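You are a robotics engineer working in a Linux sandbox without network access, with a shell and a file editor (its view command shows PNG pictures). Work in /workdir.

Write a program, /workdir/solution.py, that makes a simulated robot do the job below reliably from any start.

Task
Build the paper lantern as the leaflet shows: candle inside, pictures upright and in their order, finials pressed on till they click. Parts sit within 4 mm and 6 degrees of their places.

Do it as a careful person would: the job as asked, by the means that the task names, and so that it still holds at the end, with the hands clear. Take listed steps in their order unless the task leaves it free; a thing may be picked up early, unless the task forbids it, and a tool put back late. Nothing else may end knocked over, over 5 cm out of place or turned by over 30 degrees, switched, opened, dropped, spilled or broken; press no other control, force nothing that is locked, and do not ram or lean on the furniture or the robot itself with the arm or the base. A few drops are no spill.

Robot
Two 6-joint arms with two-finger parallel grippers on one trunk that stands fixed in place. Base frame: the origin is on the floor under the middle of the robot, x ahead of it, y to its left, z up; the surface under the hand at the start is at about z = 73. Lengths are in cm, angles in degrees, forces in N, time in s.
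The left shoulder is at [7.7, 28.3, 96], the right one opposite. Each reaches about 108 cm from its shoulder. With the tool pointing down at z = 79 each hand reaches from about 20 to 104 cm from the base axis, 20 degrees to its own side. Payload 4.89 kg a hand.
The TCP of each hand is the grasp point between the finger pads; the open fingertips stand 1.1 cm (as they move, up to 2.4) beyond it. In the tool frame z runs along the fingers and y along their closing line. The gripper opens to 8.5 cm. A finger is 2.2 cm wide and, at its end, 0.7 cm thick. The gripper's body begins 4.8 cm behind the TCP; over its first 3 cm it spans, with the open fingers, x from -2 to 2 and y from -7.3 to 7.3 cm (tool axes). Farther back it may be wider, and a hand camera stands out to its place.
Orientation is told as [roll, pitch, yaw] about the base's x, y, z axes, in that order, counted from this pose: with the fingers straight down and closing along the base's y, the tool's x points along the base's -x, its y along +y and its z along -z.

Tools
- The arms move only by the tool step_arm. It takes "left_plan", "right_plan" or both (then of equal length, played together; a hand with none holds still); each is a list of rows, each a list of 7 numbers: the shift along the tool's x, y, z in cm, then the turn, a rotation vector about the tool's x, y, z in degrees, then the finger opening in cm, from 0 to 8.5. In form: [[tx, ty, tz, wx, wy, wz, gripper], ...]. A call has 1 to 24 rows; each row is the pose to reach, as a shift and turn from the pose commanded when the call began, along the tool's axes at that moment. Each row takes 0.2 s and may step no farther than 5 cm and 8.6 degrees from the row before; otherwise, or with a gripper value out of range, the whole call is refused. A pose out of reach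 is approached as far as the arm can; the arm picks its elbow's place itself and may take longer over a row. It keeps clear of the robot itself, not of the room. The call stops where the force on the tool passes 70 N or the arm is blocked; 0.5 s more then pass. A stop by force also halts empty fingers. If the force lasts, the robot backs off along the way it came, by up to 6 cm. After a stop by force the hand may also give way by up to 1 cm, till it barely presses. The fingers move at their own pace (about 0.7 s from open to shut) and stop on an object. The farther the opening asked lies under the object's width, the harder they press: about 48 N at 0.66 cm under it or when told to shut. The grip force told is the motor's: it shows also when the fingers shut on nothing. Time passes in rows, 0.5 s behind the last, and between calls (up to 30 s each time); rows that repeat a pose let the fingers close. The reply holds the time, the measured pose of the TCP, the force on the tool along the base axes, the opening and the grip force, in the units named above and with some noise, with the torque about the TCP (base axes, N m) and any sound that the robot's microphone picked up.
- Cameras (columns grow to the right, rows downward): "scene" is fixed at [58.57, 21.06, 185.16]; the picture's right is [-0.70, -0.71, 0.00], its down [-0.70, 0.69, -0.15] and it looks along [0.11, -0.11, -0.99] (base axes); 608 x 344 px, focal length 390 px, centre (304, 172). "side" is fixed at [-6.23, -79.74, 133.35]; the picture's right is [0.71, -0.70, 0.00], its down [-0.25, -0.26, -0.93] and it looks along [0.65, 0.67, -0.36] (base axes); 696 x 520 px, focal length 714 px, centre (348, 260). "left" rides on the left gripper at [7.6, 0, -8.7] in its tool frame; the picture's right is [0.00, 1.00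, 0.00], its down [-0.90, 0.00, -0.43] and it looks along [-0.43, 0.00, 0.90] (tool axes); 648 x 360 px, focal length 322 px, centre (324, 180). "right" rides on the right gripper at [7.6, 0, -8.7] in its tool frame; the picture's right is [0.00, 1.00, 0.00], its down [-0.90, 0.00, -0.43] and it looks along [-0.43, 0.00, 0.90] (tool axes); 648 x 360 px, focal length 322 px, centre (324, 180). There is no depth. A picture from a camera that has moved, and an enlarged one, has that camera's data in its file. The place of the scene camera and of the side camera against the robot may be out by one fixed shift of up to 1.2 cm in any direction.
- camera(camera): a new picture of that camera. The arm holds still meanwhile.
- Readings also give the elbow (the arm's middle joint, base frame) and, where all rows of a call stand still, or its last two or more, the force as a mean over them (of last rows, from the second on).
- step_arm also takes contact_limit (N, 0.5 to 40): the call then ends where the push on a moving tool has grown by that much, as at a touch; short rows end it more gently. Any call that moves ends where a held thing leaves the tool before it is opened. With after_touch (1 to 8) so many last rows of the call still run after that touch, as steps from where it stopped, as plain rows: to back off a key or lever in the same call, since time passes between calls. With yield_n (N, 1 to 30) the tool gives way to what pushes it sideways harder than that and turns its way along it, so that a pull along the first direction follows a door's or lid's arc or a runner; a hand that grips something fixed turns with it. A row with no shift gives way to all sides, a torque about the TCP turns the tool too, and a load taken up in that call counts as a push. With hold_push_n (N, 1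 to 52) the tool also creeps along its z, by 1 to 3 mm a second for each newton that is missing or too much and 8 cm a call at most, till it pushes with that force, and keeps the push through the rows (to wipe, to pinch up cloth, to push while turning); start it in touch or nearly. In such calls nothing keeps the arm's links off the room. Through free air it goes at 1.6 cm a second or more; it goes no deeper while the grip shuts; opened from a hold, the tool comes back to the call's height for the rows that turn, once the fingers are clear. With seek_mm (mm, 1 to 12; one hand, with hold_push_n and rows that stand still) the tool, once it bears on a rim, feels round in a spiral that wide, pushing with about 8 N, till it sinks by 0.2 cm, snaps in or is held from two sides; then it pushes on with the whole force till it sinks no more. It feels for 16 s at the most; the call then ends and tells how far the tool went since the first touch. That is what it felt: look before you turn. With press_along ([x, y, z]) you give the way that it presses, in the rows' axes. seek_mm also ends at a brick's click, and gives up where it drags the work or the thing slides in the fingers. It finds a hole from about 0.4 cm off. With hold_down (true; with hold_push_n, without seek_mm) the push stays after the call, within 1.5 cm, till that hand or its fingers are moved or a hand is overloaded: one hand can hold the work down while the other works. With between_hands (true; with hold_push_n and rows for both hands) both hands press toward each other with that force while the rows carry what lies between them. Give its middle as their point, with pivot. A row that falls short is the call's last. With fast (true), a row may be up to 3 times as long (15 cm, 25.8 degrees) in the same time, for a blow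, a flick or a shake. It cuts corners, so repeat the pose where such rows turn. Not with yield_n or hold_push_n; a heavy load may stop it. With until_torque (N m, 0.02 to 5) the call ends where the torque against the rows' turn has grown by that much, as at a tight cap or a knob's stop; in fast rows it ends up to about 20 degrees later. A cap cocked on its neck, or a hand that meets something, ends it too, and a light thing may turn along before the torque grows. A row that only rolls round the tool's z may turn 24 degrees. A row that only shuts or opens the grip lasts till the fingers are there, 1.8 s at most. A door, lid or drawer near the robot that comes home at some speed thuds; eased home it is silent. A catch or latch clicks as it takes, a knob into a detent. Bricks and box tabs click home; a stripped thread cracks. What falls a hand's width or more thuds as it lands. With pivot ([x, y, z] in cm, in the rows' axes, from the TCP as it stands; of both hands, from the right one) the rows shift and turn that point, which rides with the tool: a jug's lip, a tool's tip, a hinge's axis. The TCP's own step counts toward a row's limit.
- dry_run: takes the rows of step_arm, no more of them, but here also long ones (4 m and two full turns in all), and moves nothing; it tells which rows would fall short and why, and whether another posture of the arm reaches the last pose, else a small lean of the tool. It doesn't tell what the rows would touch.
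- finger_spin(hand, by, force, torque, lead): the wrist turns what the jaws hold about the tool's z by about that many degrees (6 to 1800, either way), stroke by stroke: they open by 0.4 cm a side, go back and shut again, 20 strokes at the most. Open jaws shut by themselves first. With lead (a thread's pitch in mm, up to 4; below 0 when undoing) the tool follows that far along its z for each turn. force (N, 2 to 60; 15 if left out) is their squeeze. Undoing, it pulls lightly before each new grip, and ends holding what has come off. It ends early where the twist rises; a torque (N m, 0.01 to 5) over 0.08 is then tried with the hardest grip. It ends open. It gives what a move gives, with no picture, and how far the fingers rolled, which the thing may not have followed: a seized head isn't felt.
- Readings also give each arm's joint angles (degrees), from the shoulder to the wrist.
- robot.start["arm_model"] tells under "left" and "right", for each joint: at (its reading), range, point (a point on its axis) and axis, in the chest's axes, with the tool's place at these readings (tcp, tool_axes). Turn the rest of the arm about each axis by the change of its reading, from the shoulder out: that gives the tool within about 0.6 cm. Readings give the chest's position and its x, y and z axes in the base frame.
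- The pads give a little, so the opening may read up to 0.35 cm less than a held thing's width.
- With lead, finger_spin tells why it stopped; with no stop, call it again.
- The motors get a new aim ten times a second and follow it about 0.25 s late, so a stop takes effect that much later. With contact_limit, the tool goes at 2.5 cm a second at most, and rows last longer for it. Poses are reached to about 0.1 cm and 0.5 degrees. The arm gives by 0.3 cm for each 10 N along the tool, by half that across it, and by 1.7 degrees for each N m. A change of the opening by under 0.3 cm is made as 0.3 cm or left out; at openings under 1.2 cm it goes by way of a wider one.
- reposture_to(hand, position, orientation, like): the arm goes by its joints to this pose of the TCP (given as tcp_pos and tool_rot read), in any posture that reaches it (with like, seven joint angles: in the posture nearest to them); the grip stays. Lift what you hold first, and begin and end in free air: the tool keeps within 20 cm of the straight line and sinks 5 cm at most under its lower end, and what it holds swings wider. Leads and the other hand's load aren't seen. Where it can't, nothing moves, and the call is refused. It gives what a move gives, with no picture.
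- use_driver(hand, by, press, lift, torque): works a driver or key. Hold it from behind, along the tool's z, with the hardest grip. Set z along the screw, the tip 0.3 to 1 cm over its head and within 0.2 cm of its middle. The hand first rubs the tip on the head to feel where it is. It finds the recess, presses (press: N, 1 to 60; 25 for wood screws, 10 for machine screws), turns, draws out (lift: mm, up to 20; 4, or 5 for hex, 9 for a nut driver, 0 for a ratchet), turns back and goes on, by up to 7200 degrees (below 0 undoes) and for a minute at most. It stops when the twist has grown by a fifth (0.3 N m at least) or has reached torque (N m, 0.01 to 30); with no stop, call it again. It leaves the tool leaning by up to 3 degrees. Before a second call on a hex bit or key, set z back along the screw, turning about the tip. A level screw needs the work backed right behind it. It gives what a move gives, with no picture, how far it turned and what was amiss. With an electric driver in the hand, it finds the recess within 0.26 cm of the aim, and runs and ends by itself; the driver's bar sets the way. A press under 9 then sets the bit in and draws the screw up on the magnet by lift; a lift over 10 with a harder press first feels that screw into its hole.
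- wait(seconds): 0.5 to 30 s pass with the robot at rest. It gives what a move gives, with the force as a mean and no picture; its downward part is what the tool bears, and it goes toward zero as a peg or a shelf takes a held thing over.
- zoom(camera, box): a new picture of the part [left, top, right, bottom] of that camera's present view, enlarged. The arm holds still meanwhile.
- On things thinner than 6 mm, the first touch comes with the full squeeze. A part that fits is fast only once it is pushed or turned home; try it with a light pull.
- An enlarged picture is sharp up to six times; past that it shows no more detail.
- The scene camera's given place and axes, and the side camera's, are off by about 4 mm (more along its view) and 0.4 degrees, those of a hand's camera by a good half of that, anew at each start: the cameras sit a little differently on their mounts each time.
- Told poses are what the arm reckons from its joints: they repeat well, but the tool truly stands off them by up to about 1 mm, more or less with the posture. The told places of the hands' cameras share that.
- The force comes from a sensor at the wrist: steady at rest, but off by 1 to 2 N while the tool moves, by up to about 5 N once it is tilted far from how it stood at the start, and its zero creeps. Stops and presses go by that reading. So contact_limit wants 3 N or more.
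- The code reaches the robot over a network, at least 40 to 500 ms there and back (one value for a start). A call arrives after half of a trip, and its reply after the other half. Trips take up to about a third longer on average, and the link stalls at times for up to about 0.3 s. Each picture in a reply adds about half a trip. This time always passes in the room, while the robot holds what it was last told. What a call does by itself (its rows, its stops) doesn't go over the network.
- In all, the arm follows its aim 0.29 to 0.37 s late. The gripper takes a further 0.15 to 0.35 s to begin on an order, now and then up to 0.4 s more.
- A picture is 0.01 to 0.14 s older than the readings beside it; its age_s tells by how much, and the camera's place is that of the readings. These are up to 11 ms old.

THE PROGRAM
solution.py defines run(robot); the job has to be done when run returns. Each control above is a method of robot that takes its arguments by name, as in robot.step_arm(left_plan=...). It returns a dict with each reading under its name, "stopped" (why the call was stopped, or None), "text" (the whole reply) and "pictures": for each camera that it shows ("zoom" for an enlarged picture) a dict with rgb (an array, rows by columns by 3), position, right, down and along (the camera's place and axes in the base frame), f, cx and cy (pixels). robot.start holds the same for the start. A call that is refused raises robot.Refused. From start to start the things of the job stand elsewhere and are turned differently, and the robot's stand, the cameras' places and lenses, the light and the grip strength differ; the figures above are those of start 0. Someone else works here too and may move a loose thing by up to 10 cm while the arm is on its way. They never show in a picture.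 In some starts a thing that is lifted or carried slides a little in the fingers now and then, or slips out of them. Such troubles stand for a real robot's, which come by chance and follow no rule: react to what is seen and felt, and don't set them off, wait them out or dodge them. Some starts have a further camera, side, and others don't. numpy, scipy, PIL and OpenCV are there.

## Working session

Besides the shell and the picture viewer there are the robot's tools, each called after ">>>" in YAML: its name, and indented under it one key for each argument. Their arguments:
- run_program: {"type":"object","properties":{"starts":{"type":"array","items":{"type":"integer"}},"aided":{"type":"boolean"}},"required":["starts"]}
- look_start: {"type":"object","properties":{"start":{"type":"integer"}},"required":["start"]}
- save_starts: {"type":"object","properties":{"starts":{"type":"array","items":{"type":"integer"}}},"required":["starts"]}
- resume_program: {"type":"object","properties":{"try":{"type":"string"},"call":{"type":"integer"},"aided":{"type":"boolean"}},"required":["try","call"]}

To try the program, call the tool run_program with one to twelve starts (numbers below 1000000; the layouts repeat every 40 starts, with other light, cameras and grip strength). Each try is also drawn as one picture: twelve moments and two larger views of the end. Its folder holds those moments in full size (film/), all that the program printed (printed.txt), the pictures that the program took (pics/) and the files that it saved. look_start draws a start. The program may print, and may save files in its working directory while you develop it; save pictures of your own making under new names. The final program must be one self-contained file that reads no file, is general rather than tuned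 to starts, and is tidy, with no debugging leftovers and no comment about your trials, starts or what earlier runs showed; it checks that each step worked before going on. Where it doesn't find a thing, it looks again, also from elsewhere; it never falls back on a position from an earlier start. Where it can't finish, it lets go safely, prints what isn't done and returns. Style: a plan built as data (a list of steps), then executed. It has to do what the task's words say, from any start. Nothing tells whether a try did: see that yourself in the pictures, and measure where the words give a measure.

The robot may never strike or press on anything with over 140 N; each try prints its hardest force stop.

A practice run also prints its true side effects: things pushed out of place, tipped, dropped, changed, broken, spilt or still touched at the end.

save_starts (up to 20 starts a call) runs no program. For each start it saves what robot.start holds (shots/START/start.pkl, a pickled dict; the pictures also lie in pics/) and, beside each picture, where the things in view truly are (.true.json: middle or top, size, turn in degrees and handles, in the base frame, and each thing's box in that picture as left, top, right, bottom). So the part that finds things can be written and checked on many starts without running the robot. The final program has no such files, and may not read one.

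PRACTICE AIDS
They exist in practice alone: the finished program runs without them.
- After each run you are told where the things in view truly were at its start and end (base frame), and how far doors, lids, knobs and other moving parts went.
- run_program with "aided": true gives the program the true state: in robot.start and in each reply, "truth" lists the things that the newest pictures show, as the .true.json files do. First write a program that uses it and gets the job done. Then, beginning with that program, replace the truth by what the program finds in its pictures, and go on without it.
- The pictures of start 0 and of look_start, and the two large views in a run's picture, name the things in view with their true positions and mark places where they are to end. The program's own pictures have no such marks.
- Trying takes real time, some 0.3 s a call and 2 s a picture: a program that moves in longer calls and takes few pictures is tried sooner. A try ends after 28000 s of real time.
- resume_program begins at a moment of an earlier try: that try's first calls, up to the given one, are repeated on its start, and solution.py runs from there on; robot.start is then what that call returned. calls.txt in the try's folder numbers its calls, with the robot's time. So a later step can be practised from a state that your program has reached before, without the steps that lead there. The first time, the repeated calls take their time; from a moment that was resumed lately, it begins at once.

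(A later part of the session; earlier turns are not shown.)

```bash
cd /workdir; ls; wc -l src/*.py dev/*.py; cat dev/build.sh; cat src/a_geometry.py src/b_shapes.py
```

```text
dev
pics
runs
shots
solution.py
src
start0
   185 src/a_geometry.py
   219 src/b_shapes.py
   305 src/c_vision.py
   255 src/d_arms.py
   207 src/e_survey.py
   103 src/f_holds.py
   234 src/g_joining.py
   128 src/h_plan.py
    31 dev/ba.py
   106 dev/base.py
    38 dev/collect1.py
    81 dev/debug.py
    18 dev/lay.py
    42 dev/lib.py
    24 dev/meas.py
    10 dev/mont.py
    44 dev/plan_test.py
    10 dev/r1.py
    19 dev/r2.py
     8 dev/show.py
    12 dev/t1.py
    11 dev/t2.py
    17 dev/t3.py
    11 dev/t4.py
     7 dev/v.py
    31 dev/vis0.py
  2156 total
#!/bin/bash
# usage: build.sh [extra files appended after the harness]
cd /workdir; cat src/[a-z]_*.py "$@" > solution.py; python -m py_compile solution.py && rm -rf __pycache__ && wc -l solution.py
"""Builds the paper lantern of the leaflet with two arms.

One hand carries each part while the other hand's camera watches it, so that the part and
its seat are measured together just before they are joined.  Lengths are cm, angles degrees.
"""
import collections
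import functools
import itertools
import math

import cv2
import numpy as np
from scipy.ndimage import gaussian_filter1d, maximum_filter
from scipy.spatial.transform import Rotation

X, Y, Z = np.eye(3)


# ---------------------------------------------------------------- poses

def pose(position=(0, 0, 0), axes=None):
    T = np.eye(4)
    T[:3, 3] = position
    if axes is not None:
        T[:3, :3] = axes
    return T


def turn(axis, degrees):
    return pose(axes=Rotation.from_rotvec(np.multiply(axis, degrees), degrees=True).as_matrix())


def upright(position, yaw=0.0):
    return pose(position) @ turn(Z, yaw)


def nudge(six):
    """A small motion: three shifts, then a rotation vector."""
    return pose(six[:3], Rotation.from_rotvec(six[3:], degrees=True).as_matrix())


def inverse(T):
    return pose(-T[:3, :3].T @ T[:3, 3], T[:3, :3].T)


def difference(A, B):
    """The six numbers of the motion from A to B, in A's axes."""
    D = inverse(A) @ B
    return np.r_[D[:3, 3], Rotation.from_matrix(D[:3, :3]).as_rotvec(degrees=True)]


def apart(A, B):
    six = difference(A, B)
    return np.linalg.norm(six[:3]), np.linalg.norm(six[3:])


def apply(T, points):
    return np.asarray(points, float) @ T[:3, :3].T + T[:3, 3]


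def raised(T, height):
    return pose(Z * height) @ T


def yaw_of(T):
    return math.degrees(math.atan2(T[1, 0], T[0, 0]))


def tilt_of(T):
    return math.degrees(math.acos(min(1.0, max(-1.0, T[2, 2]))))


def unit(v):
    return v / (np.linalg.norm(v, axis=-1, keepdims=True) + 1e-12)


def direction(degrees):
    return np.array([math.cos(math.radians(degrees)), math.sin(math.radians(degrees)), 0.0])


FINGERS_DOWN = pose(axes=np.diag([-1.0, 1.0, -1.0]))


def hand_pose(position, yaw, lean=0.0, roll=0.0):
    """Fingers down, then leaning towards the heading yaw; a negative lean lifts the camera."""
    return upright(position, yaw) @ turn(X, roll) @ turn(Y, -lean) @ FINGERS_DOWN


# ---------------------------------------------------------------- the arms' build

SHOULDER = np.array([6.0, 42.0, 96.0])
UPPER_ARM, FOREARM, SIDE_STEP, WRIST, HAND = 42.5, 39.2, 13.4, 10.0, 24.2
JOINT_RANGE = np.array([[-120, 120], [-60, 105], [14, 150], [10, 255], [22, 158], [-171, 171]], float)
MIRROR = {"left": np.eye(4), "right": np.diag([1.0, -1.0, 1.0, 1.0])}
CAMERA_SINE = 0.43
CAMERA_COSINE = math.sqrt(1 - CAMERA_SINE ** 2)
CAMERA = pose([7.6, 0, -8.7], np.array([[0, 1, 0], [-CAMERA_COSINE, 0, -CAMERA_SINE],
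                                        [-CAMERA_SINE, 0, CAMERA_COSINE]]).T)
VIEW_SIZE, VIEW_FOCAL = np.array([648.0, 360.0]), 321.5


def cross(a, b):
    return np.array([a[1] * b[2] - a[2] * b[1], a[2] * b[0] - a[0] * b[2], a[0] * b[1] - a[1] * b[0]])


def forward(side, joints):
    """The tool's pose and the arm's links as balls (x, y, z, radius)."""
    q = np.radians(joints)
    out = np.array([math.cos(q[0]), -math.sin(q[0]), 0.0])
    across = cross(Z, out)

    def ray(angle):
        return Z * math.cos(angle) + out * math.sin(angle)

    bend = q[1] + q[2] - q[3] + math.pi / 2
    link = ray(bend)
    along = ray(bend + math.pi / 2) * math.sin(q[4]) - across * math.cos(q[4])
    elbow = SHOULDER + UPPER_ARM * ray(q[1])
    first = elbow + FOREARM * ray(q[1] + q[2])
    second = first - SIDE_STEP * across
    third = second + WRIST * link
    x = -link * math.cos(q[5]) + cross(along, link) * math.sin(q[5])
    T = pose(third + HAND * along, np.array([x, cross(along, x), along]).T)
    balls = [(*(elbow + (first - elbow) * s), 5.0) for s in np.linspace(0, 1, 8)]
    balls += [(*(SHOULDER + (elbow - SHOULDER) * s - 13.7 * across), 7.0) for s in (0.5, 0.75, 1.0)]
    balls += [(*p, 4.8) for p in (first + 1.5 * across, (first + second) / 2, second, second - 2 * link,
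                                  (second + third) / 2, third, third - 2 * along)]
    M = MIRROR[side]
    return M @ T @ M, np.array(balls) @ M


def joints_for(side, T):
    """The elbow-up joint angles that reach T with some room to spare, or None."""
    T = MIRROR[side] @ T @ MIRROR[side]
    x, along = T[:3, 0], T[:3, 2]
    third = T[:3, 3] - HAND * along - SHOULDER
    spread = math.hypot(third[0], third[1])
    if spread < SIDE_STEP + 1:
        return None
    heading = math.atan2(third[1], third[0]) + math.asin(SIDE_STEP / spread)
    out = np.array([math.cos(heading), math.sin(heading), 0.0])
    bend = math.atan2(-along[2], along @ out)
    link = Z * math.cos(bend) + out * math.sin(bend)
    first = third - WRIST * link
    reach, rise = first @ out, first[2]
    cosine = (reach ** 2 + rise ** 2 - UPPER_ARM ** 2 - FOREARM ** 2) / (2 * UPPER_ARM * FOREARM)
    if abs(cosine) > 1:
        return None
    elbow = math.acos(cosine)
    lift = math.atan2(reach, rise) - math.atan2(FOREARM * math.sin(elbow), UPPER_ARM + FOREARM * cosine)
    q = np.degrees([-heading, lift, elbow, lift + elbow + math.pi / 2 - bend,
                    math.acos(min(1.0, max(-1.0, -along @ cross(Z, out)))),
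                    math.atan2(x @ cross(along, link), -x @ link)])
    return q if np.all((q >= JOINT_RANGE[:, 0]) & (q <= JOINT_RANGE[:, 1])) else None


def fingertip(opening):
    """How far the fingertips stand beyond the TCP at this opening."""
    return 2.4 - 5.7 * (1 - math.sqrt(1 - ((opening / 2 - 0.6) / 5.7) ** 2))


@functools.lru_cache(64)
def hand_balls(opening):
    """The gripper and its camera as balls in the tool's frame."""
    half, tip = opening / 2, fingertip(opening)
    balls = [(8.3, 0, -9.8, 2.0), (5.4, 0, -11.3, 1.0), (-3.9, 0, -9.6, 1.9)]
    balls += [(0, 0, z, 3.9) for z in (-11.5, -14.5, -17.5, -20.5)]
    balls += [(2.5 * math.cos(a), 2.5 * math.sin(a), -9.2, 1.4) for a in np.arange(8) * math.pi / 4]
    balls += [(0, y, -6.8, 2.1) for y in (-2, 0, 2)]
    for s in (-1, 1):
        balls += [(x, s * (half + 0.35), tip - 0.35, 0.35) for x in (-0.72, 0, 0.72)]
        balls += [(x, s * (half + 0.55), tip - z, 0.55) for x in (-0.55, 0.55) for z in (1.3, 2.2, 3.1)]
        knuckle, elbow = np.array([half + 1.5, tip - 4.9]), np.array([5.3 + 0.1 * half, -7.2 - 0.2 * half])
        balls += [(0, s * y, z, 1.35) for y, z in np.linspace(knuckle, elbow, 4)]
        balls += [(x, s * y, z, 0.7) for x in (-1.25, 1.25)
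                  for y, z in np.linspace([half + 0.7, tip - 4.6], [1.6, -6.5], 3)]
    return np.array(balls)


def moved_balls(T, balls):
    return np.c_[apply(T, balls[:, :3]), balls[:, 3]]


def ball_gap(a, b):
    return (np.linalg.norm(a[:, None, :3] - b[None, :, :3], axis=2) - a[:, 3:] - b[:, 3]).min()


# ---------------------------------------------------------------- shapes

def block(x, y, z):
    """A solid between three pairs of bounds: middle, half sizes, corner radius."""
    low, high = np.array([x, y, z], float).T
    return [*(low + high) / 2, *(high - low) / 2, 0.0]


def drum(radius, z):
    return [0, 0, (z[0] + z[1]) / 2, radius, radius, (z[1] - z[0]) / 2, radius]


def outline(solid, grow=0.0):
    """Points whose hull is the solid."""
    if solid[6]:
        around = [(solid[6] + grow) * direction(angle) for angle in range(0, 360, 20)]
    else:
        around = [(x * (solid[3] + grow), y * (solid[4] + grow), 0) for x in (-1, 1) for y in (-1, 1)]
    return np.vstack([np.add(around, solid[:3] + side * (solid[5] + grow) * Z) for side in (-1, 1)])


def edge_row(point, tangent, face, other_face, smooth=False, shade=0):
    """A point of an edge between two faces; shade is -1 where it is darker beyond the first."""
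    return [*point, *tangent, *face, *other_face, float(smooth), shade]


def spaced(half, spacing):
    count = max(1, round(2 * half / spacing))
    return (np.arange(count) + 0.5) / count * 2 * half - half


def block_edges(solid, spacing=0.5, keep=lambda point, axis: True):
    middle, half, axes, rows = np.array(solid[:3]), solid[3:6], np.eye(3), []
    for k in range(3):
        i, j = (k + 1) % 3, (k + 2) % 3
        for a, b, s in itertools.product((-1, 1), (-1, 1), spaced(half[k], spacing)):
            point = middle + a * half[i] * axes[i] + b * half[j] * axes[j] + s * axes[k]
            if keep(point, k):
                rows.append(edge_row(point, axes[k], a * axes[i], b * axes[j]))
    return rows


def lathe_edges(profile, spacing=0.3, facets=48, creases=()):
    """The edges of a turned body; the profile runs upward over its outside as (radius, height)."""
    profile, rows, step = np.array(profile, float), [], 360 / facets
    runs = np.diff(profile, axis=0)
    normals = unit(np.c_[runs[:, 1], -runs[:, 0]])

    def spun(pair, angle):
        return pair[0] * direction(angle) + pair[1] * Z

    for angle in np.arange(facets) * step:
        for k, (run, normal) in enumerate(zip(runs, normals)):
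            if k and profile[k, 0] > 0:
                rows.append(edge_row(spun(profile[k], angle), direction(angle + 90), spun(normals[k - 1], angle),
                                     spun(normal, angle), smooth=k not in creases))
            if run[1] > 0.2:
                rows += [edge_row(spun(profile[k] + run / 2 + s * unit(run), angle), spun(unit(run), angle),
                                  spun(normal, angle - step / 2), spun(normal, angle + step / 2), smooth=True)
                         for s in spaced(np.linalg.norm(run) / 2, spacing)]
    return rows


def round_hole(x, y, z, radius, count, shade=0):
    return [edge_row(np.array([x, y, z]) + radius * direction(a), direction(a + 90), Z, -direction(a), shade=shade)
            for a in np.arange(count) * 360 / count]


def square_hole(x, y, z, half):
    return [edge_row(np.array([x, y, z]) + half * (direction(a) + s * direction(a + 90)), direction(a + 90),
                     Z, -direction(a), shade=-1) for a in (0, 90, 180, 270) for s in (-0.6, -0.2, 0.2, 0.6)]


class Shape:
    """A body's solids, which block hands and sight, and the edges that a camera can see of it."""

    def __init__(self, solids, edges=()):
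        self.solids = np.array(solids, float)
        self.edges = np.array(edges, float).reshape(-1, 14)
        low = (self.solids[:, :3] - self.solids[:, 3:6]).min(0)
        high = (self.solids[:, :3] + self.solids[:, 3:6]).max(0)
        self.middle = (low + high) / 2
        self.corners = outline(np.array(block(*zip(low, high))))

    def balls(self):
        """Balls that cover the body while it is carried."""
        rows = []
        for solid in self.solids:
            radius = max(0.8, min(solid[3:6]))
            spans = [np.linspace(-max(h - radius, 0), max(h - radius, 0), max(1, math.ceil(h / radius - 0.01)))
                     for h in solid[3:6]]
            rows += [(*(solid[:3] + p), radius) for p in itertools.product(*spans)]
        return np.array(rows)


PITCH, DECK, TENON, POST_TOP, PIN_TOP = 5.5, 3.0, 1.8, 18.8, 21.0
PANEL_HEIGHT, STRIP_HEIGHT = 13.4, 3.4
CORNERS = [(PITCH, PITCH), (-PITCH, PITCH), (-PITCH, -PITCH), (PITCH, -PITCH)]


def plinth_shape():
    foot, body = block((-8, 8), (-8, 8), (0, 1.2)), block((-7.5, 7.5), (-7.5, 7.5), (1.2, DECK))
    edges = block_edges(foot, 1.6, lambda p, k: p[2] > 1.1) + block_edges(body, 1.0, lambda p, k: p[2] > DECK - 0.1)
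    return Shape([foot, body, drum(3.0, (DECK, DECK + 0.7))],
                 edges + [row for x, y in CORNERS for row in square_hole(x, y, DECK, 0.635)])


def post_shape():
    ribs = [block(x, y, (TENON, POST_TOP)) for x in ((-0.9, -0.31), (0.31, 0.9)) for y in ((-0.9, -0.31), (0.31, 0.9))]
    tenon = block((-0.625, 0.625), (-0.625, 0.625), (0.1, TENON))
    edges = block_edges(tenon, 0.3, lambda p, k: k == 2)
    edges += [edge_row(0.52 * direction(a) + s * direction(a + 90), direction(a + 90), unit(direction(a) - Z), -Z, True)
              for a in (0, 90, 180, 270) for s in (-0.3, 0, 0.3)]
    for rib in ribs:
        edges += block_edges(rib, 0.8, lambda p, k: k == 2 and max(abs(p[:2])) > 0.8)
        edges += block_edges(rib, 0.3, lambda p, k: k < 2 and (p[2] > TENON + 1 or max(abs(p[:2])) > 0.8))
    edges += lathe_edges([(0.39, POST_TOP), (0.39, PIN_TOP - 0.2), (0.27, PIN_TOP), (0, PIN_TOP)], 0.3, 16, creases=(2,))
    core, pin = block((-0.4, 0.4), (-0.4, 0.4), (TENON, POST_TOP)), drum(0.39, (POST_TOP, PIN_TOP))
    return Shape(ribs + [core, tenon, pin], edges)


def pane_shape(height):
    body = block((-5, 5), (-0.25, 0.25), (0, height))
    return Shape([body], block_edges(body, 0.5, lambda p, k: k != 1) + block_edges(body, 0.17, lambda p, k: k == 1))


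def frame_shape():
    body = block((-7.5, 7.5), (-7.5, 7.5), (0, 1))
    return Shape([body], block_edges(body, 0.8) + round_hole(0, 0, 1, 3.5, 32)
                 + [row for x, y in CORNERS for row in round_hole(x, y, 1, 0.43, 10, shade=-1)])


def tray_shape(x, y, extras):
    """A tray with a low rim between these bounds, and what is fixed in it."""
    rims = [block(x, (v - 0.13, v + 0.13), (0, 1)) for v in y] + [block((v - 0.13, v + 0.13), y, (0, 1)) for v in x]
    edges = block_edges(block(x, y, (0, 0.9)), 2.0, lambda p, k: p[2] > 0.8)
    return Shape([block(x, y, (0, TRAY_FLOOR))] + rims + extras, edges)


TABLE, TRAY_FLOOR = 73.0, 0.4
FINIAL_RADIUS, FINIAL_LENGTH = 0.9, 2.45
LID_PLUG, LID_TOP, KNOB_TOP = 0.6, 0.9, 3.6
PLINTH, POST, FRAME = plinth_shape(), post_shape(), frame_shape()
PANEL, STRIP = pane_shape(PANEL_HEIGHT), pane_shape(STRIP_HEIGHT)
HOLDER = Shape([drum(2.5, (0, 2.2))],
               lathe_edges([(0, 0), (2.48, 0), (2.48, 2.18), (0, 2.18)]) + round_hole(0, 0, 2.2, 2.0, 36))
CANDLE = Shape([drum(1.9, (0, 6.0)), drum(0.35, (6.0, 8.0))],
               lathe_edges([(0, 0), (1.9, 0), (1.9, 5.85), (1.75, 6.0), (0, 6.0)], creases=(2,)))
FINIAL = Shape([drum(FINIAL_RADIUS, (0, 1.8)), drum(0.55, (1.8, FINIAL_LENGTH))],
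               lathe_edges([(0, 0), (FINIAL_RADIUS, 0), (FINIAL_RADIUS, 1.3), (0.95, 1.65), (0.6, 2.12),
                            (0.12, FINIAL_LENGTH), (0, FINIAL_LENGTH)], 0.15, 36, creases=(1,)))
LID = Shape([drum(3.4, (0, LID_PLUG)), drum(4.1, (LID_PLUG, LID_TOP)), drum(0.9, (2.0, KNOB_TOP))],
            lathe_edges([(0, LID_PLUG), (4.1, LID_PLUG), (4.1, LID_TOP), (0, LID_TOP)], creases=(2,))
            + lathe_edges([(0.9, 2.0), (0.9, 3.2), (0.6, KNOB_TOP), (0, KNOB_TOP)], 0.3, 24, creases=(2,)))
STAND = tray_shape((-28.6, 3.4), (-13.3, 13.3), [block((-1.7, 1.7), (-11, 11), (TRAY_FLOOR, 2.3))])
RACK = tray_shape((-2.7, 29.8), (-19.6, 7.0), [block((-1.3, 13.3), (-4.1, 4.1), (TRAY_FLOOR, 3.4)),
                                               block((-1.3, 13.3), (-16.9, -8.7), (TRAY_FLOOR, 2.0))])


class Thing:
    def __init__(self, name, shape, T):
        self.name, self.shape, self.T = name, shape, T

    def middle(self):
        return apply(self.T, self.shape.middle)

    def corners(self):
        return apply(self.T, self.shape.corners)


def placed(things, motion):
    return [Thing(thing.name, thing.shape, motion @ thing.T) for thing in things]


class Solids:
    """The solids of some things where they stand, for tests of room and of sight."""

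    def __init__(self, things):
        rows = [(inverse(t.T @ pose(s[:3])), s[3:6], s[6]) for t in things for s in t.shape.solids]
        self.into = np.array([r[0] for r in rows]).reshape(-1, 4, 4)
        self.half = np.array([r[1] for r in rows]).reshape(-1, 1, 3)
        self.radius = np.array([r[2] for r in rows]).reshape(-1, 1)

    def local(self, points):
        return points @ self.into[:, :3, :3].transpose(0, 2, 1) + self.into[:, None, :3, 3]

    def gaps(self, balls):
        """For each ball, its distance from the nearest solid."""
        over = np.abs(self.local(balls[:, :3])) - self.half
        x, y, z = over[..., 0] + self.radius, over[..., 1] + self.radius, over[..., 2]
        flat = np.hypot(np.maximum(x, 0), np.maximum(y, 0)) + np.minimum(np.maximum(x, y), 0) - self.radius
        distance = np.hypot(np.maximum(flat, 0), np.maximum(z, 0)) + np.minimum(np.maximum(flat, z), 0)
        return distance.min(0, initial=99.0) - balls[:, 3]

    def gap(self, balls):
        return self.gaps(balls).min()

    def hide(self, points, eye, grow=0.0):
        """For each point, whether a solid stands between it and the eye."""
        start = self.local(points)
        run = self.local(eye[None]) - start
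        run[np.abs(run) < 1e-9] = 1e-9
        half = self.half + grow - 0.3 * self.radius[..., None] * (X + Y) * (grow < 0)
        a, b = (-half - start) / run, (half - start) / run
        enter, leave = np.minimum(a, b).max(2), np.maximum(a, b).min(2)
        return ((enter < leave) & (leave > 0) & (enter < 1)).any(0)


def balls_hide(balls, points, eye, grow=0.15):
    balls = balls[np.linalg.norm(balls[:, :3] - eye, axis=1) > balls[:, 3] + 1.0]
    run = points - eye
    length = np.linalg.norm(run, axis=1, keepdims=True)
    centres = balls[:, :3] - eye
    along = run / length @ centres.T
    nearest = np.clip(along, 0, length)
    return ((centres ** 2).sum(1) - 2 * along * nearest + nearest ** 2 < (balls[:, 3] + grow) ** 2).any(1)
```

```bash
cd /workdir; cat src/c_vision.py
```

```text
# ---------------------------------------------------------------- pictures

class Picture:
    """A hand camera's picture, with the robot's own parts that stood in view as balls."""

    def __init__(self, arm, data, position, robot_balls):
        self.arm, self.balls, self.shift = arm, robot_balls, np.zeros(3)
        self.rgb = np.asarray(data["rgb"], np.float32)
        self.focal, self.centre = data["f"], np.array([data["cx"], data["cy"]])
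        axes = Rotation.from_matrix(np.column_stack([data["right"], data["down"], data["along"]])).as_matrix()
        self.hand = pose(position, axes @ CAMERA[:3, :3].T)

    def camera(self):
        return pose(self.shift) @ self.hand @ CAMERA @ self.arm.mount

    def eye(self):
        return self.camera()[:3, 3]

    def pixels(self, points):
        seen = apply(inverse(self.camera()), points)
        return self.centre + self.focal * seen[..., :2] / np.maximum(seen[..., 2:], 0.01)

    def covers(self, points, border=3):
        uv = self.pixels(points)
        return np.all((uv > border) & (uv < np.array(self.rgb.shape[1::-1]) - border), axis=-1)

    def colours(self, points):
        """The colours at a two-dimensional array of points."""
        uv = np.clip(self.pixels(points) - 0.5, -9, 9999).astype(np.float32)
        return cv2.remap(self.rgb, uv[..., 0], uv[..., 1], cv2.INTER_LINEAR, borderMode=cv2.BORDER_REPLICATE)

    def free(self, known):
        """1 at the pixels that show neither the robot nor the known things, else 0."""
        free = np.ones(self.rgb.shape[:2], np.uint8)
        for ball, seen in zip(self.balls, apply(inverse(self.camera()), self.balls[:, :3])):
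            if seen[2] > ball[3] + 1:
                u, v = np.clip(self.pixels(ball[:3]), -9999, 9999)
                radius = self.focal * (ball[3] + 0.2) * np.linalg.norm(seen) / seen[2] ** 2
                cv2.circle(free, (int(u), int(v)), int(radius), 0, -1)
        for thing in known:
            for solid in thing.shape.solids:
                points = apply(thing.T, outline(solid, 0.25))
                if points[:, 2].max() > TABLE + TRAY_FLOOR + 0.3 and apply(inverse(self.camera()), points)[:, 2].min() > 1:
                    cv2.fillConvexPoly(free, cv2.convexHull(np.clip(self.pixels(points), -9999, 9999).astype(np.int32)), 0)
        return free.astype(np.float32)

    def ridges(self, known):
        """For each pixel, the way that an edge runs there as a doubled angle, and whether it is free."""
        smooth, free = cv2.GaussianBlur(self.rgb, (0, 0), 0.8), self.free(known)
        gx, gy = (cv2.Sobel(smooth, cv2.CV_32F, *order, scale=0.125) for order in ((1, 0), (0, 1)))
        power = (gx ** 2 + gy ** 2).mean(2) + (0.045 * (smooth.mean(2) + 25)) ** 2
        field = np.dstack([(gy ** 2 - gx ** 2).mean(2) / power, -2 * (gx * gy).mean(2) / power])
        return np.dstack([cv2.GaussianBlur(field, (0, 0), 0.9) * free[..., None], free])


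def facing_edges(things, eye, others=None):
    """The edges of the things that show from the eye, in the base frame."""
    rows = np.vstack([np.c_[apply(t.T, t.shape.edges[:, :3]),
                            (t.shape.edges[:, 3:12].reshape(-1, 3) @ t.T[:3, :3].T).reshape(-1, 9),
                            t.shape.edges[:, 12:]] for t in things])
    sight = unit(eye - rows[:, :3])
    first, second = (sight * rows[:, 6:9]).sum(1), (sight * rows[:, 9:12]).sum(1)
    keep = np.where(rows[:, 12] > 0, first * second < 0, np.maximum(first, second) > 0.02)
    keep &= np.abs((sight * rows[:, 3:6]).sum(1)) < 0.985
    rows, sight = rows[keep], sight[keep]
    lifted = rows[:, :3] + 0.03 * (rows[:, 6:9] + rows[:, 9:12])
    hidden = Solids(things).hide(lifted, eye, -0.02)
    if others is not None:
        hidden |= others.hide(lifted + 0.2 * sight, eye)
    return rows[~hidden]


# ---------------------------------------------------------------- searching the table

def sweep(picture, things, known, xs, ys, yaws):
    """How well the things' edges match the picture, and how much of them shows, by yaw and place."""
    match, shown = np.zeros((2, len(yaws), len(xs), len(ys)), np.float32)
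    ridges, into, tile = picture.ridges(known), inverse(picture.camera()), 40
    for i, j in itertools.product(range(0, len(xs), tile), range(0, len(ys), tile)):
        places = np.stack(np.meshgrid(xs[i:i + tile], ys[j:j + tile], [0.0], indexing="ij"), -1)[:, :, 0]
        middle = places.mean((0, 1))
        if not picture.covers(middle + things[0].middle(), -40):
            continue
        shifts = ((places - middle).reshape(-1, 3) @ into[:3, :3].T).astype(np.float32)
        for k, yaw in enumerate(yaws):
            rows = facing_edges(placed(things, upright(middle, yaw)), picture.eye())
            rows = rows[np.random.default_rng(0).permutation(len(rows))[:120]]
            run = unit(picture.pixels(rows[:, :3] + 0.1 * rows[:, 3:6]) - picture.pixels(rows[:, :3]))
            x, y, z = shifts.T[:, :, None] + apply(into, rows[:, :3]).T[:, None].astype(np.float32)
            scale = np.float32(picture.focal) / np.maximum(z, 1)
            u, v = (w * scale + np.float32(centre - 0.5) for w, centre in zip((x, y), picture.centre))
            found = cv2.remap(ridges, u, v, cv2.INTER_NEAREST).reshape(len(shifts), -1)
            weights = np.zeros((len(rows), 3, 2), np.float32)
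            weights[:, 0, 0], weights[:, 1, 0] = run[:, 0] ** 2 - run[:, 1] ** 2, 2 * run[:, 0] * run[:, 1]
            weights[:, 2, 1] = 1
            sums = (found @ weights.reshape(-1, 2) / len(rows)).T.reshape(2, *places.shape[:2])
            match[k, i:i + tile, j:j + tile], shown[k, i:i + tile, j:j + tile] = sums
    return match, shown


def likely_places(pictures, things, known, area, yaws=(0,), step=0.3, count=4):
    """The poses in the area (x, x, y, y) at which the things match best, with their merits."""
    xs, ys = np.arange(area[0], area[1], step), np.arange(area[2], area[3], step)
    match, shown = 0, 0.5
    for picture in pictures:
        one, seen = sweep(picture, things, known, xs, ys, yaws)
        match, shown = match + (one + maximum_filter(one, (1, 3, 3))) / 2, shown + seen
    merit = match / shown
    best = merit.max(0)
    peaks = np.argwhere(best == maximum_filter(best, 1 + 2 * int(1.5 / step)))
    peaks = peaks[np.argsort(-best[tuple(peaks.T)])[:count]]
    return [(upright([xs[i], ys[j], 0], yaws[merit[:, i, j].argmax()]), float(best[i, j])) for i, j in peaks]


# ---------------------------------------------------------------- fitting shapes to pictures

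class Trace:
    """The edges that one picture should show of some things, and the contrast found across them."""

    def __init__(self, picture, things, others, reach):
        self.picture, eye = picture, picture.eye()
        rows = facing_edges(things, eye, others)
        rows = rows[picture.covers(rows[:, :3])]
        rows = rows[~balls_hide(picture.balls, rows[:, :3], eye)]
        self.points, self.count, sight = rows[:, :3], len(rows), unit(eye - rows[:, :3])
        self.across = unit(np.cross(sight, rows[:, 3:6]))
        self.across *= np.where((self.across * (rows[:, 9:12] + 1e-3 * rows[:, 6:9])).sum(1) < 0, -1, 1)[:, None]
        if self.count:
            self.grain = np.median(np.linalg.norm(eye - self.points, axis=1)) / picture.focal
            self.scan(np.cross(sight, self.across), rows[:, 13], reach)

    def scan(self, along, shade, reach):
        self.step = max(0.5 * self.grain, reach / 150)
        self.middle = math.ceil((reach + 4 * self.grain) / self.step)
        self.offsets = np.arange(-self.middle, self.middle + 1) * self.step
        line = self.points[:, None] + self.offsets[None, :, None] * self.across[:, None]
        width = max(1.5 * self.grain, 0.04)
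        profile = np.mean([self.picture.colours(line + s * width * along[:, None]) for s in (-1, -0.5, 0, 0.5, 1)], 0)
        blur = max(0.9 * self.grain, 0.018) / self.step
        slope = gaussian_filter1d(profile, blur, axis=1, order=1) * blur * 2.5
        self.slope = np.where(shade[:, None] == 0, np.linalg.norm(slope, axis=2) / 1.73,
                              np.maximum(slope.mean(2) * shade[:, None], 0))
        self.slope *= self.picture.covers(line, 1)
        level = gaussian_filter1d(profile.mean(2), 2 * blur, axis=1) + 25
        self.contrast = np.tanh(self.slope / level / 0.16)

    def rates(self, frame):
        """How far each edge moves across itself for each of the six motions in this frame."""
        arm, across = (self.points - frame[:3, 3]) @ frame[:3, :3], self.across @ frame[:3, :3]
        return np.c_[across, np.radians(np.cross(arm, across))]

    def peaks(self, window):
        """For each edge, the offset of the clearest contrast near it, and how clear that is."""
        window = max(window, 1.2 * self.grain)
        slope = self.slope
        crest = np.zeros(slope.shape, bool)
        crest[:, 1:-1] = (slope[:, 1:-1] > slope[:, :-2]) & (slope[:, 1:-1] >= slope[:, 2:])
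        merit = crest * self.contrast * np.exp(-0.5 * (self.offsets / window) ** 2)
        i, k = np.arange(self.count), np.clip(merit.argmax(1), 1, slope.shape[1] - 2)
        before, at, after = slope[i, k - 1], slope[i, k], slope[i, k + 1]
        fine = 0.5 * (before - after) / np.minimum(before - 2 * at + after, -1e-6)
        return self.offsets[k] + self.step * np.clip(fine, -1, 1), self.contrast[i, k] * crest[i, k]

    def weighed_peaks(self, window):
        offsets, clear = self.peaks(window)
        weights = clear ** 2 / (1 + (offsets / max(window, self.grain)) ** 2) ** 2
        return offsets, weights * min(1.0, 40 / self.count) / (0.04 ** 2 + self.grain ** 2)

    def agreement(self):
        offsets, clear = self.peaks(0.05)
        return float(np.mean(np.minimum(clear / 0.5, 1) * (np.abs(offsets) < max(0.06, 0.9 * self.grain))))


class Body:
    """Things that a fit moves as one.

    spread holds the likely size of the six motions in the frame, and search the range that is
    tried first.  After the fit, agreement is the share of the edges that the pictures confirm.
    """

    def __init__(self, things, frame, spread, search=None):
        self.things, self.origin, self.spread, self.search = things, frame, np.array(spread, float), search
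        self.six, self.agreement = np.zeros(6), 0.0

    def frame(self):
        return pose(self.origin[:3, :3] @ self.six[:3]) @ self.origin

    def placed(self):
        return placed(self.things, self.origin @ nudge(self.six) @ inverse(self.origin))

    def accept(self):
        for thing, found in zip(self.things, self.placed()):
            thing.T = found.T
        self.origin, self.six = self.frame(), np.zeros(6)

    def traces(self, pictures, others, reach):
        things = self.placed()
        found = [Trace(picture, things, others, reach) for picture in pictures]
        return [trace for trace in found if trace.count >= 6]

    def seek(self, pictures, others):
        size = max(np.linalg.norm(t.corners() - self.origin[:3, 3], axis=1).max() for t in self.things)
        for span in np.outer((1, 0.25), self.search):
            reach = np.linalg.norm(span[:3]) + 0.6 * size * math.radians(np.linalg.norm(span[3:]))
            found = self.traces(pictures, others, reach)
            if found:
                self.six += best_guess(found, self.frame(), span)


def best_guess(found, frame, spread):
    """The motion within the spread that lays the most edges on contrast."""
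    rates = [trace.rates(frame) for trace in found]
    random = np.random.default_rng(0)
    scale = np.sqrt(np.mean(np.vstack(rates) ** 2, axis=0))
    guesses, span = np.zeros((1, 6)), spread.copy()
    for children, keep in ((4000, 24), (160, 12), (160, 6), (160, 1)):
        offspring = guesses[:, None] + span * random.uniform(-1, 1, (len(guesses), children, 6))
        guesses = np.clip(np.vstack([guesses, offspring.reshape(-1, 6)]), -spread, spread)
        slack = 0.09 * np.linalg.norm(span * scale)
        merit = -0.03 * ((guesses / np.maximum(spread, 1e-6)) ** 2).sum(1)
        for trace, rate in zip(found, rates):
            contrast = gaussian_filter1d(maximum_filter(trace.contrast, (1, 1 + 2 * int(slack / trace.step))),
                                         max(0.5, slack / trace.step), axis=1)
            contrast -= contrast.mean(1, keepdims=True)
            contrast[:, [0, -1]] = 0
            k = np.clip(np.rint(guesses @ rate.T / trace.step) + trace.middle, 0, 2 * trace.middle).astype(int)
            merit += contrast[np.arange(trace.count), k].sum(1) / sum(t.count for t in found)
        guesses, span = guesses[np.argsort(-merit)[:keep]], span / 2.5
    return guesses[0]


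def solve(equations, spread, so_far):
    """The step of the unknowns that best meets (rates, offsets, weights), given their likely size."""
    rate, offset, weight = (np.concatenate(column) for column in zip(*equations))
    rate = rate * spread
    normal = rate.T @ (rate * weight[:, None]) + np.eye(len(spread))
    return spread * np.linalg.solve(normal, rate.T @ (weight * offset) - so_far / np.maximum(spread, 1e-6))


ARM_DOUBT = 0.06


def fit(pictures, bodies, others):
    """Moves the bodies till their edges lie on those in the pictures; each arm may stand a little off."""
    def blockers(body):
        return Solids(others + [thing for rest in bodies if rest is not body for thing in rest.placed()])

    arms = list({picture.arm: 0 for picture in pictures})
    spread = np.concatenate([body.spread for body in bodies] + [[ARM_DOUBT * (len(arms) - 1)] * 3 * len(arms)])
    shifts = np.zeros((len(arms), 3))
    for body in bodies:
        if body.search is not None:
            body.seek(pictures, blockers(body))
    for window in (0.12, 0.08, 0.05, 0.035, 0.035):
        equations = []
        for k, body in enumerate(bodies):
            found = body.traces(pictures, blockers(body), 3 * window)
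            counts = [min(trace.count, 60) for trace in found]
            body.agreement = sum(n * trace.agreement() for n, trace in zip(counts, found)) / max(sum(counts), 1)
            for trace in found:
                rate, column = np.zeros((trace.count, len(spread))), 6 * len(bodies) + 3 * arms.index(trace.picture.arm)
                rate[:, 6 * k:6 * k + 6], rate[:, column:column + 3] = trace.rates(body.frame()), -trace.across
                equations.append((rate, *trace.weighed_peaks(window)))
        if not equations:
            break
        step = solve(equations, spread, np.concatenate([body.six for body in bodies] + list(shifts)))
        for k, body in enumerate(bodies):
            body.six += step[6 * k:6 * k + 6]
        shifts += step[6 * len(bodies):].reshape(-1, 3)
        for picture in pictures:
            picture.shift = shifts[arms.index(picture.arm)].copy()
    for picture in pictures:
        picture.shift = np.zeros(3)


def calibrate(pictures, plinth, others):
    """Finds how each camera sits on its mount from many views of the plinth; gives each view's miss."""
    arms = list({picture.arm: 0 for picture in pictures})
    spread = np.r_[[5, 5, 0.05, 0, 0, 10], np.tile([0.3] * 6 + [ARM_DOUBT] * 3, len(arms))]
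    total, misses = np.zeros(len(spread)), []
    for _ in range(4):
        equations, misses = [], []
        for picture in pictures:
            body = Body([plinth], plinth.T, [1, 1, 1, 0.5, 0.5, 2], [1, 1, 0.5, 0, 0, 2])
            fit([picture], [body], others)
            back, column = plinth.T @ inverse(body.placed()[0].T), 6 + 9 * arms.index(picture.arm)
            for trace in body.traces([picture], Solids(others), 0.2) if body.agreement > 0.5 else []:
                offset, weight = trace.weighed_peaks(0.05)
                offset += ((trace.points - apply(back, trace.points)) * trace.across).sum(1)
                offset += trace.across @ total[column + 6:column + 9]
                rate = np.zeros((trace.count, len(spread)))
                rate[:, :6] = trace.rates(plinth.T)
                rate[:, column:column + 9] = np.c_[-trace.rates(picture.camera()), -trace.across]
                equations.append((rate, offset, weight))
                misses.append(math.sqrt(np.average(offset ** 2, weights=weight + 1e-9)))
        if not equations:
            break
        step = solve(equations, spread, total)
        total += step
        plinth.T = plinth.T @ nudge(step[:6])
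        for k, arm in enumerate(arms):
            arm.mount = arm.mount @ nudge(step[6 + 9 * k:12 + 9 * k])
    return misses
```

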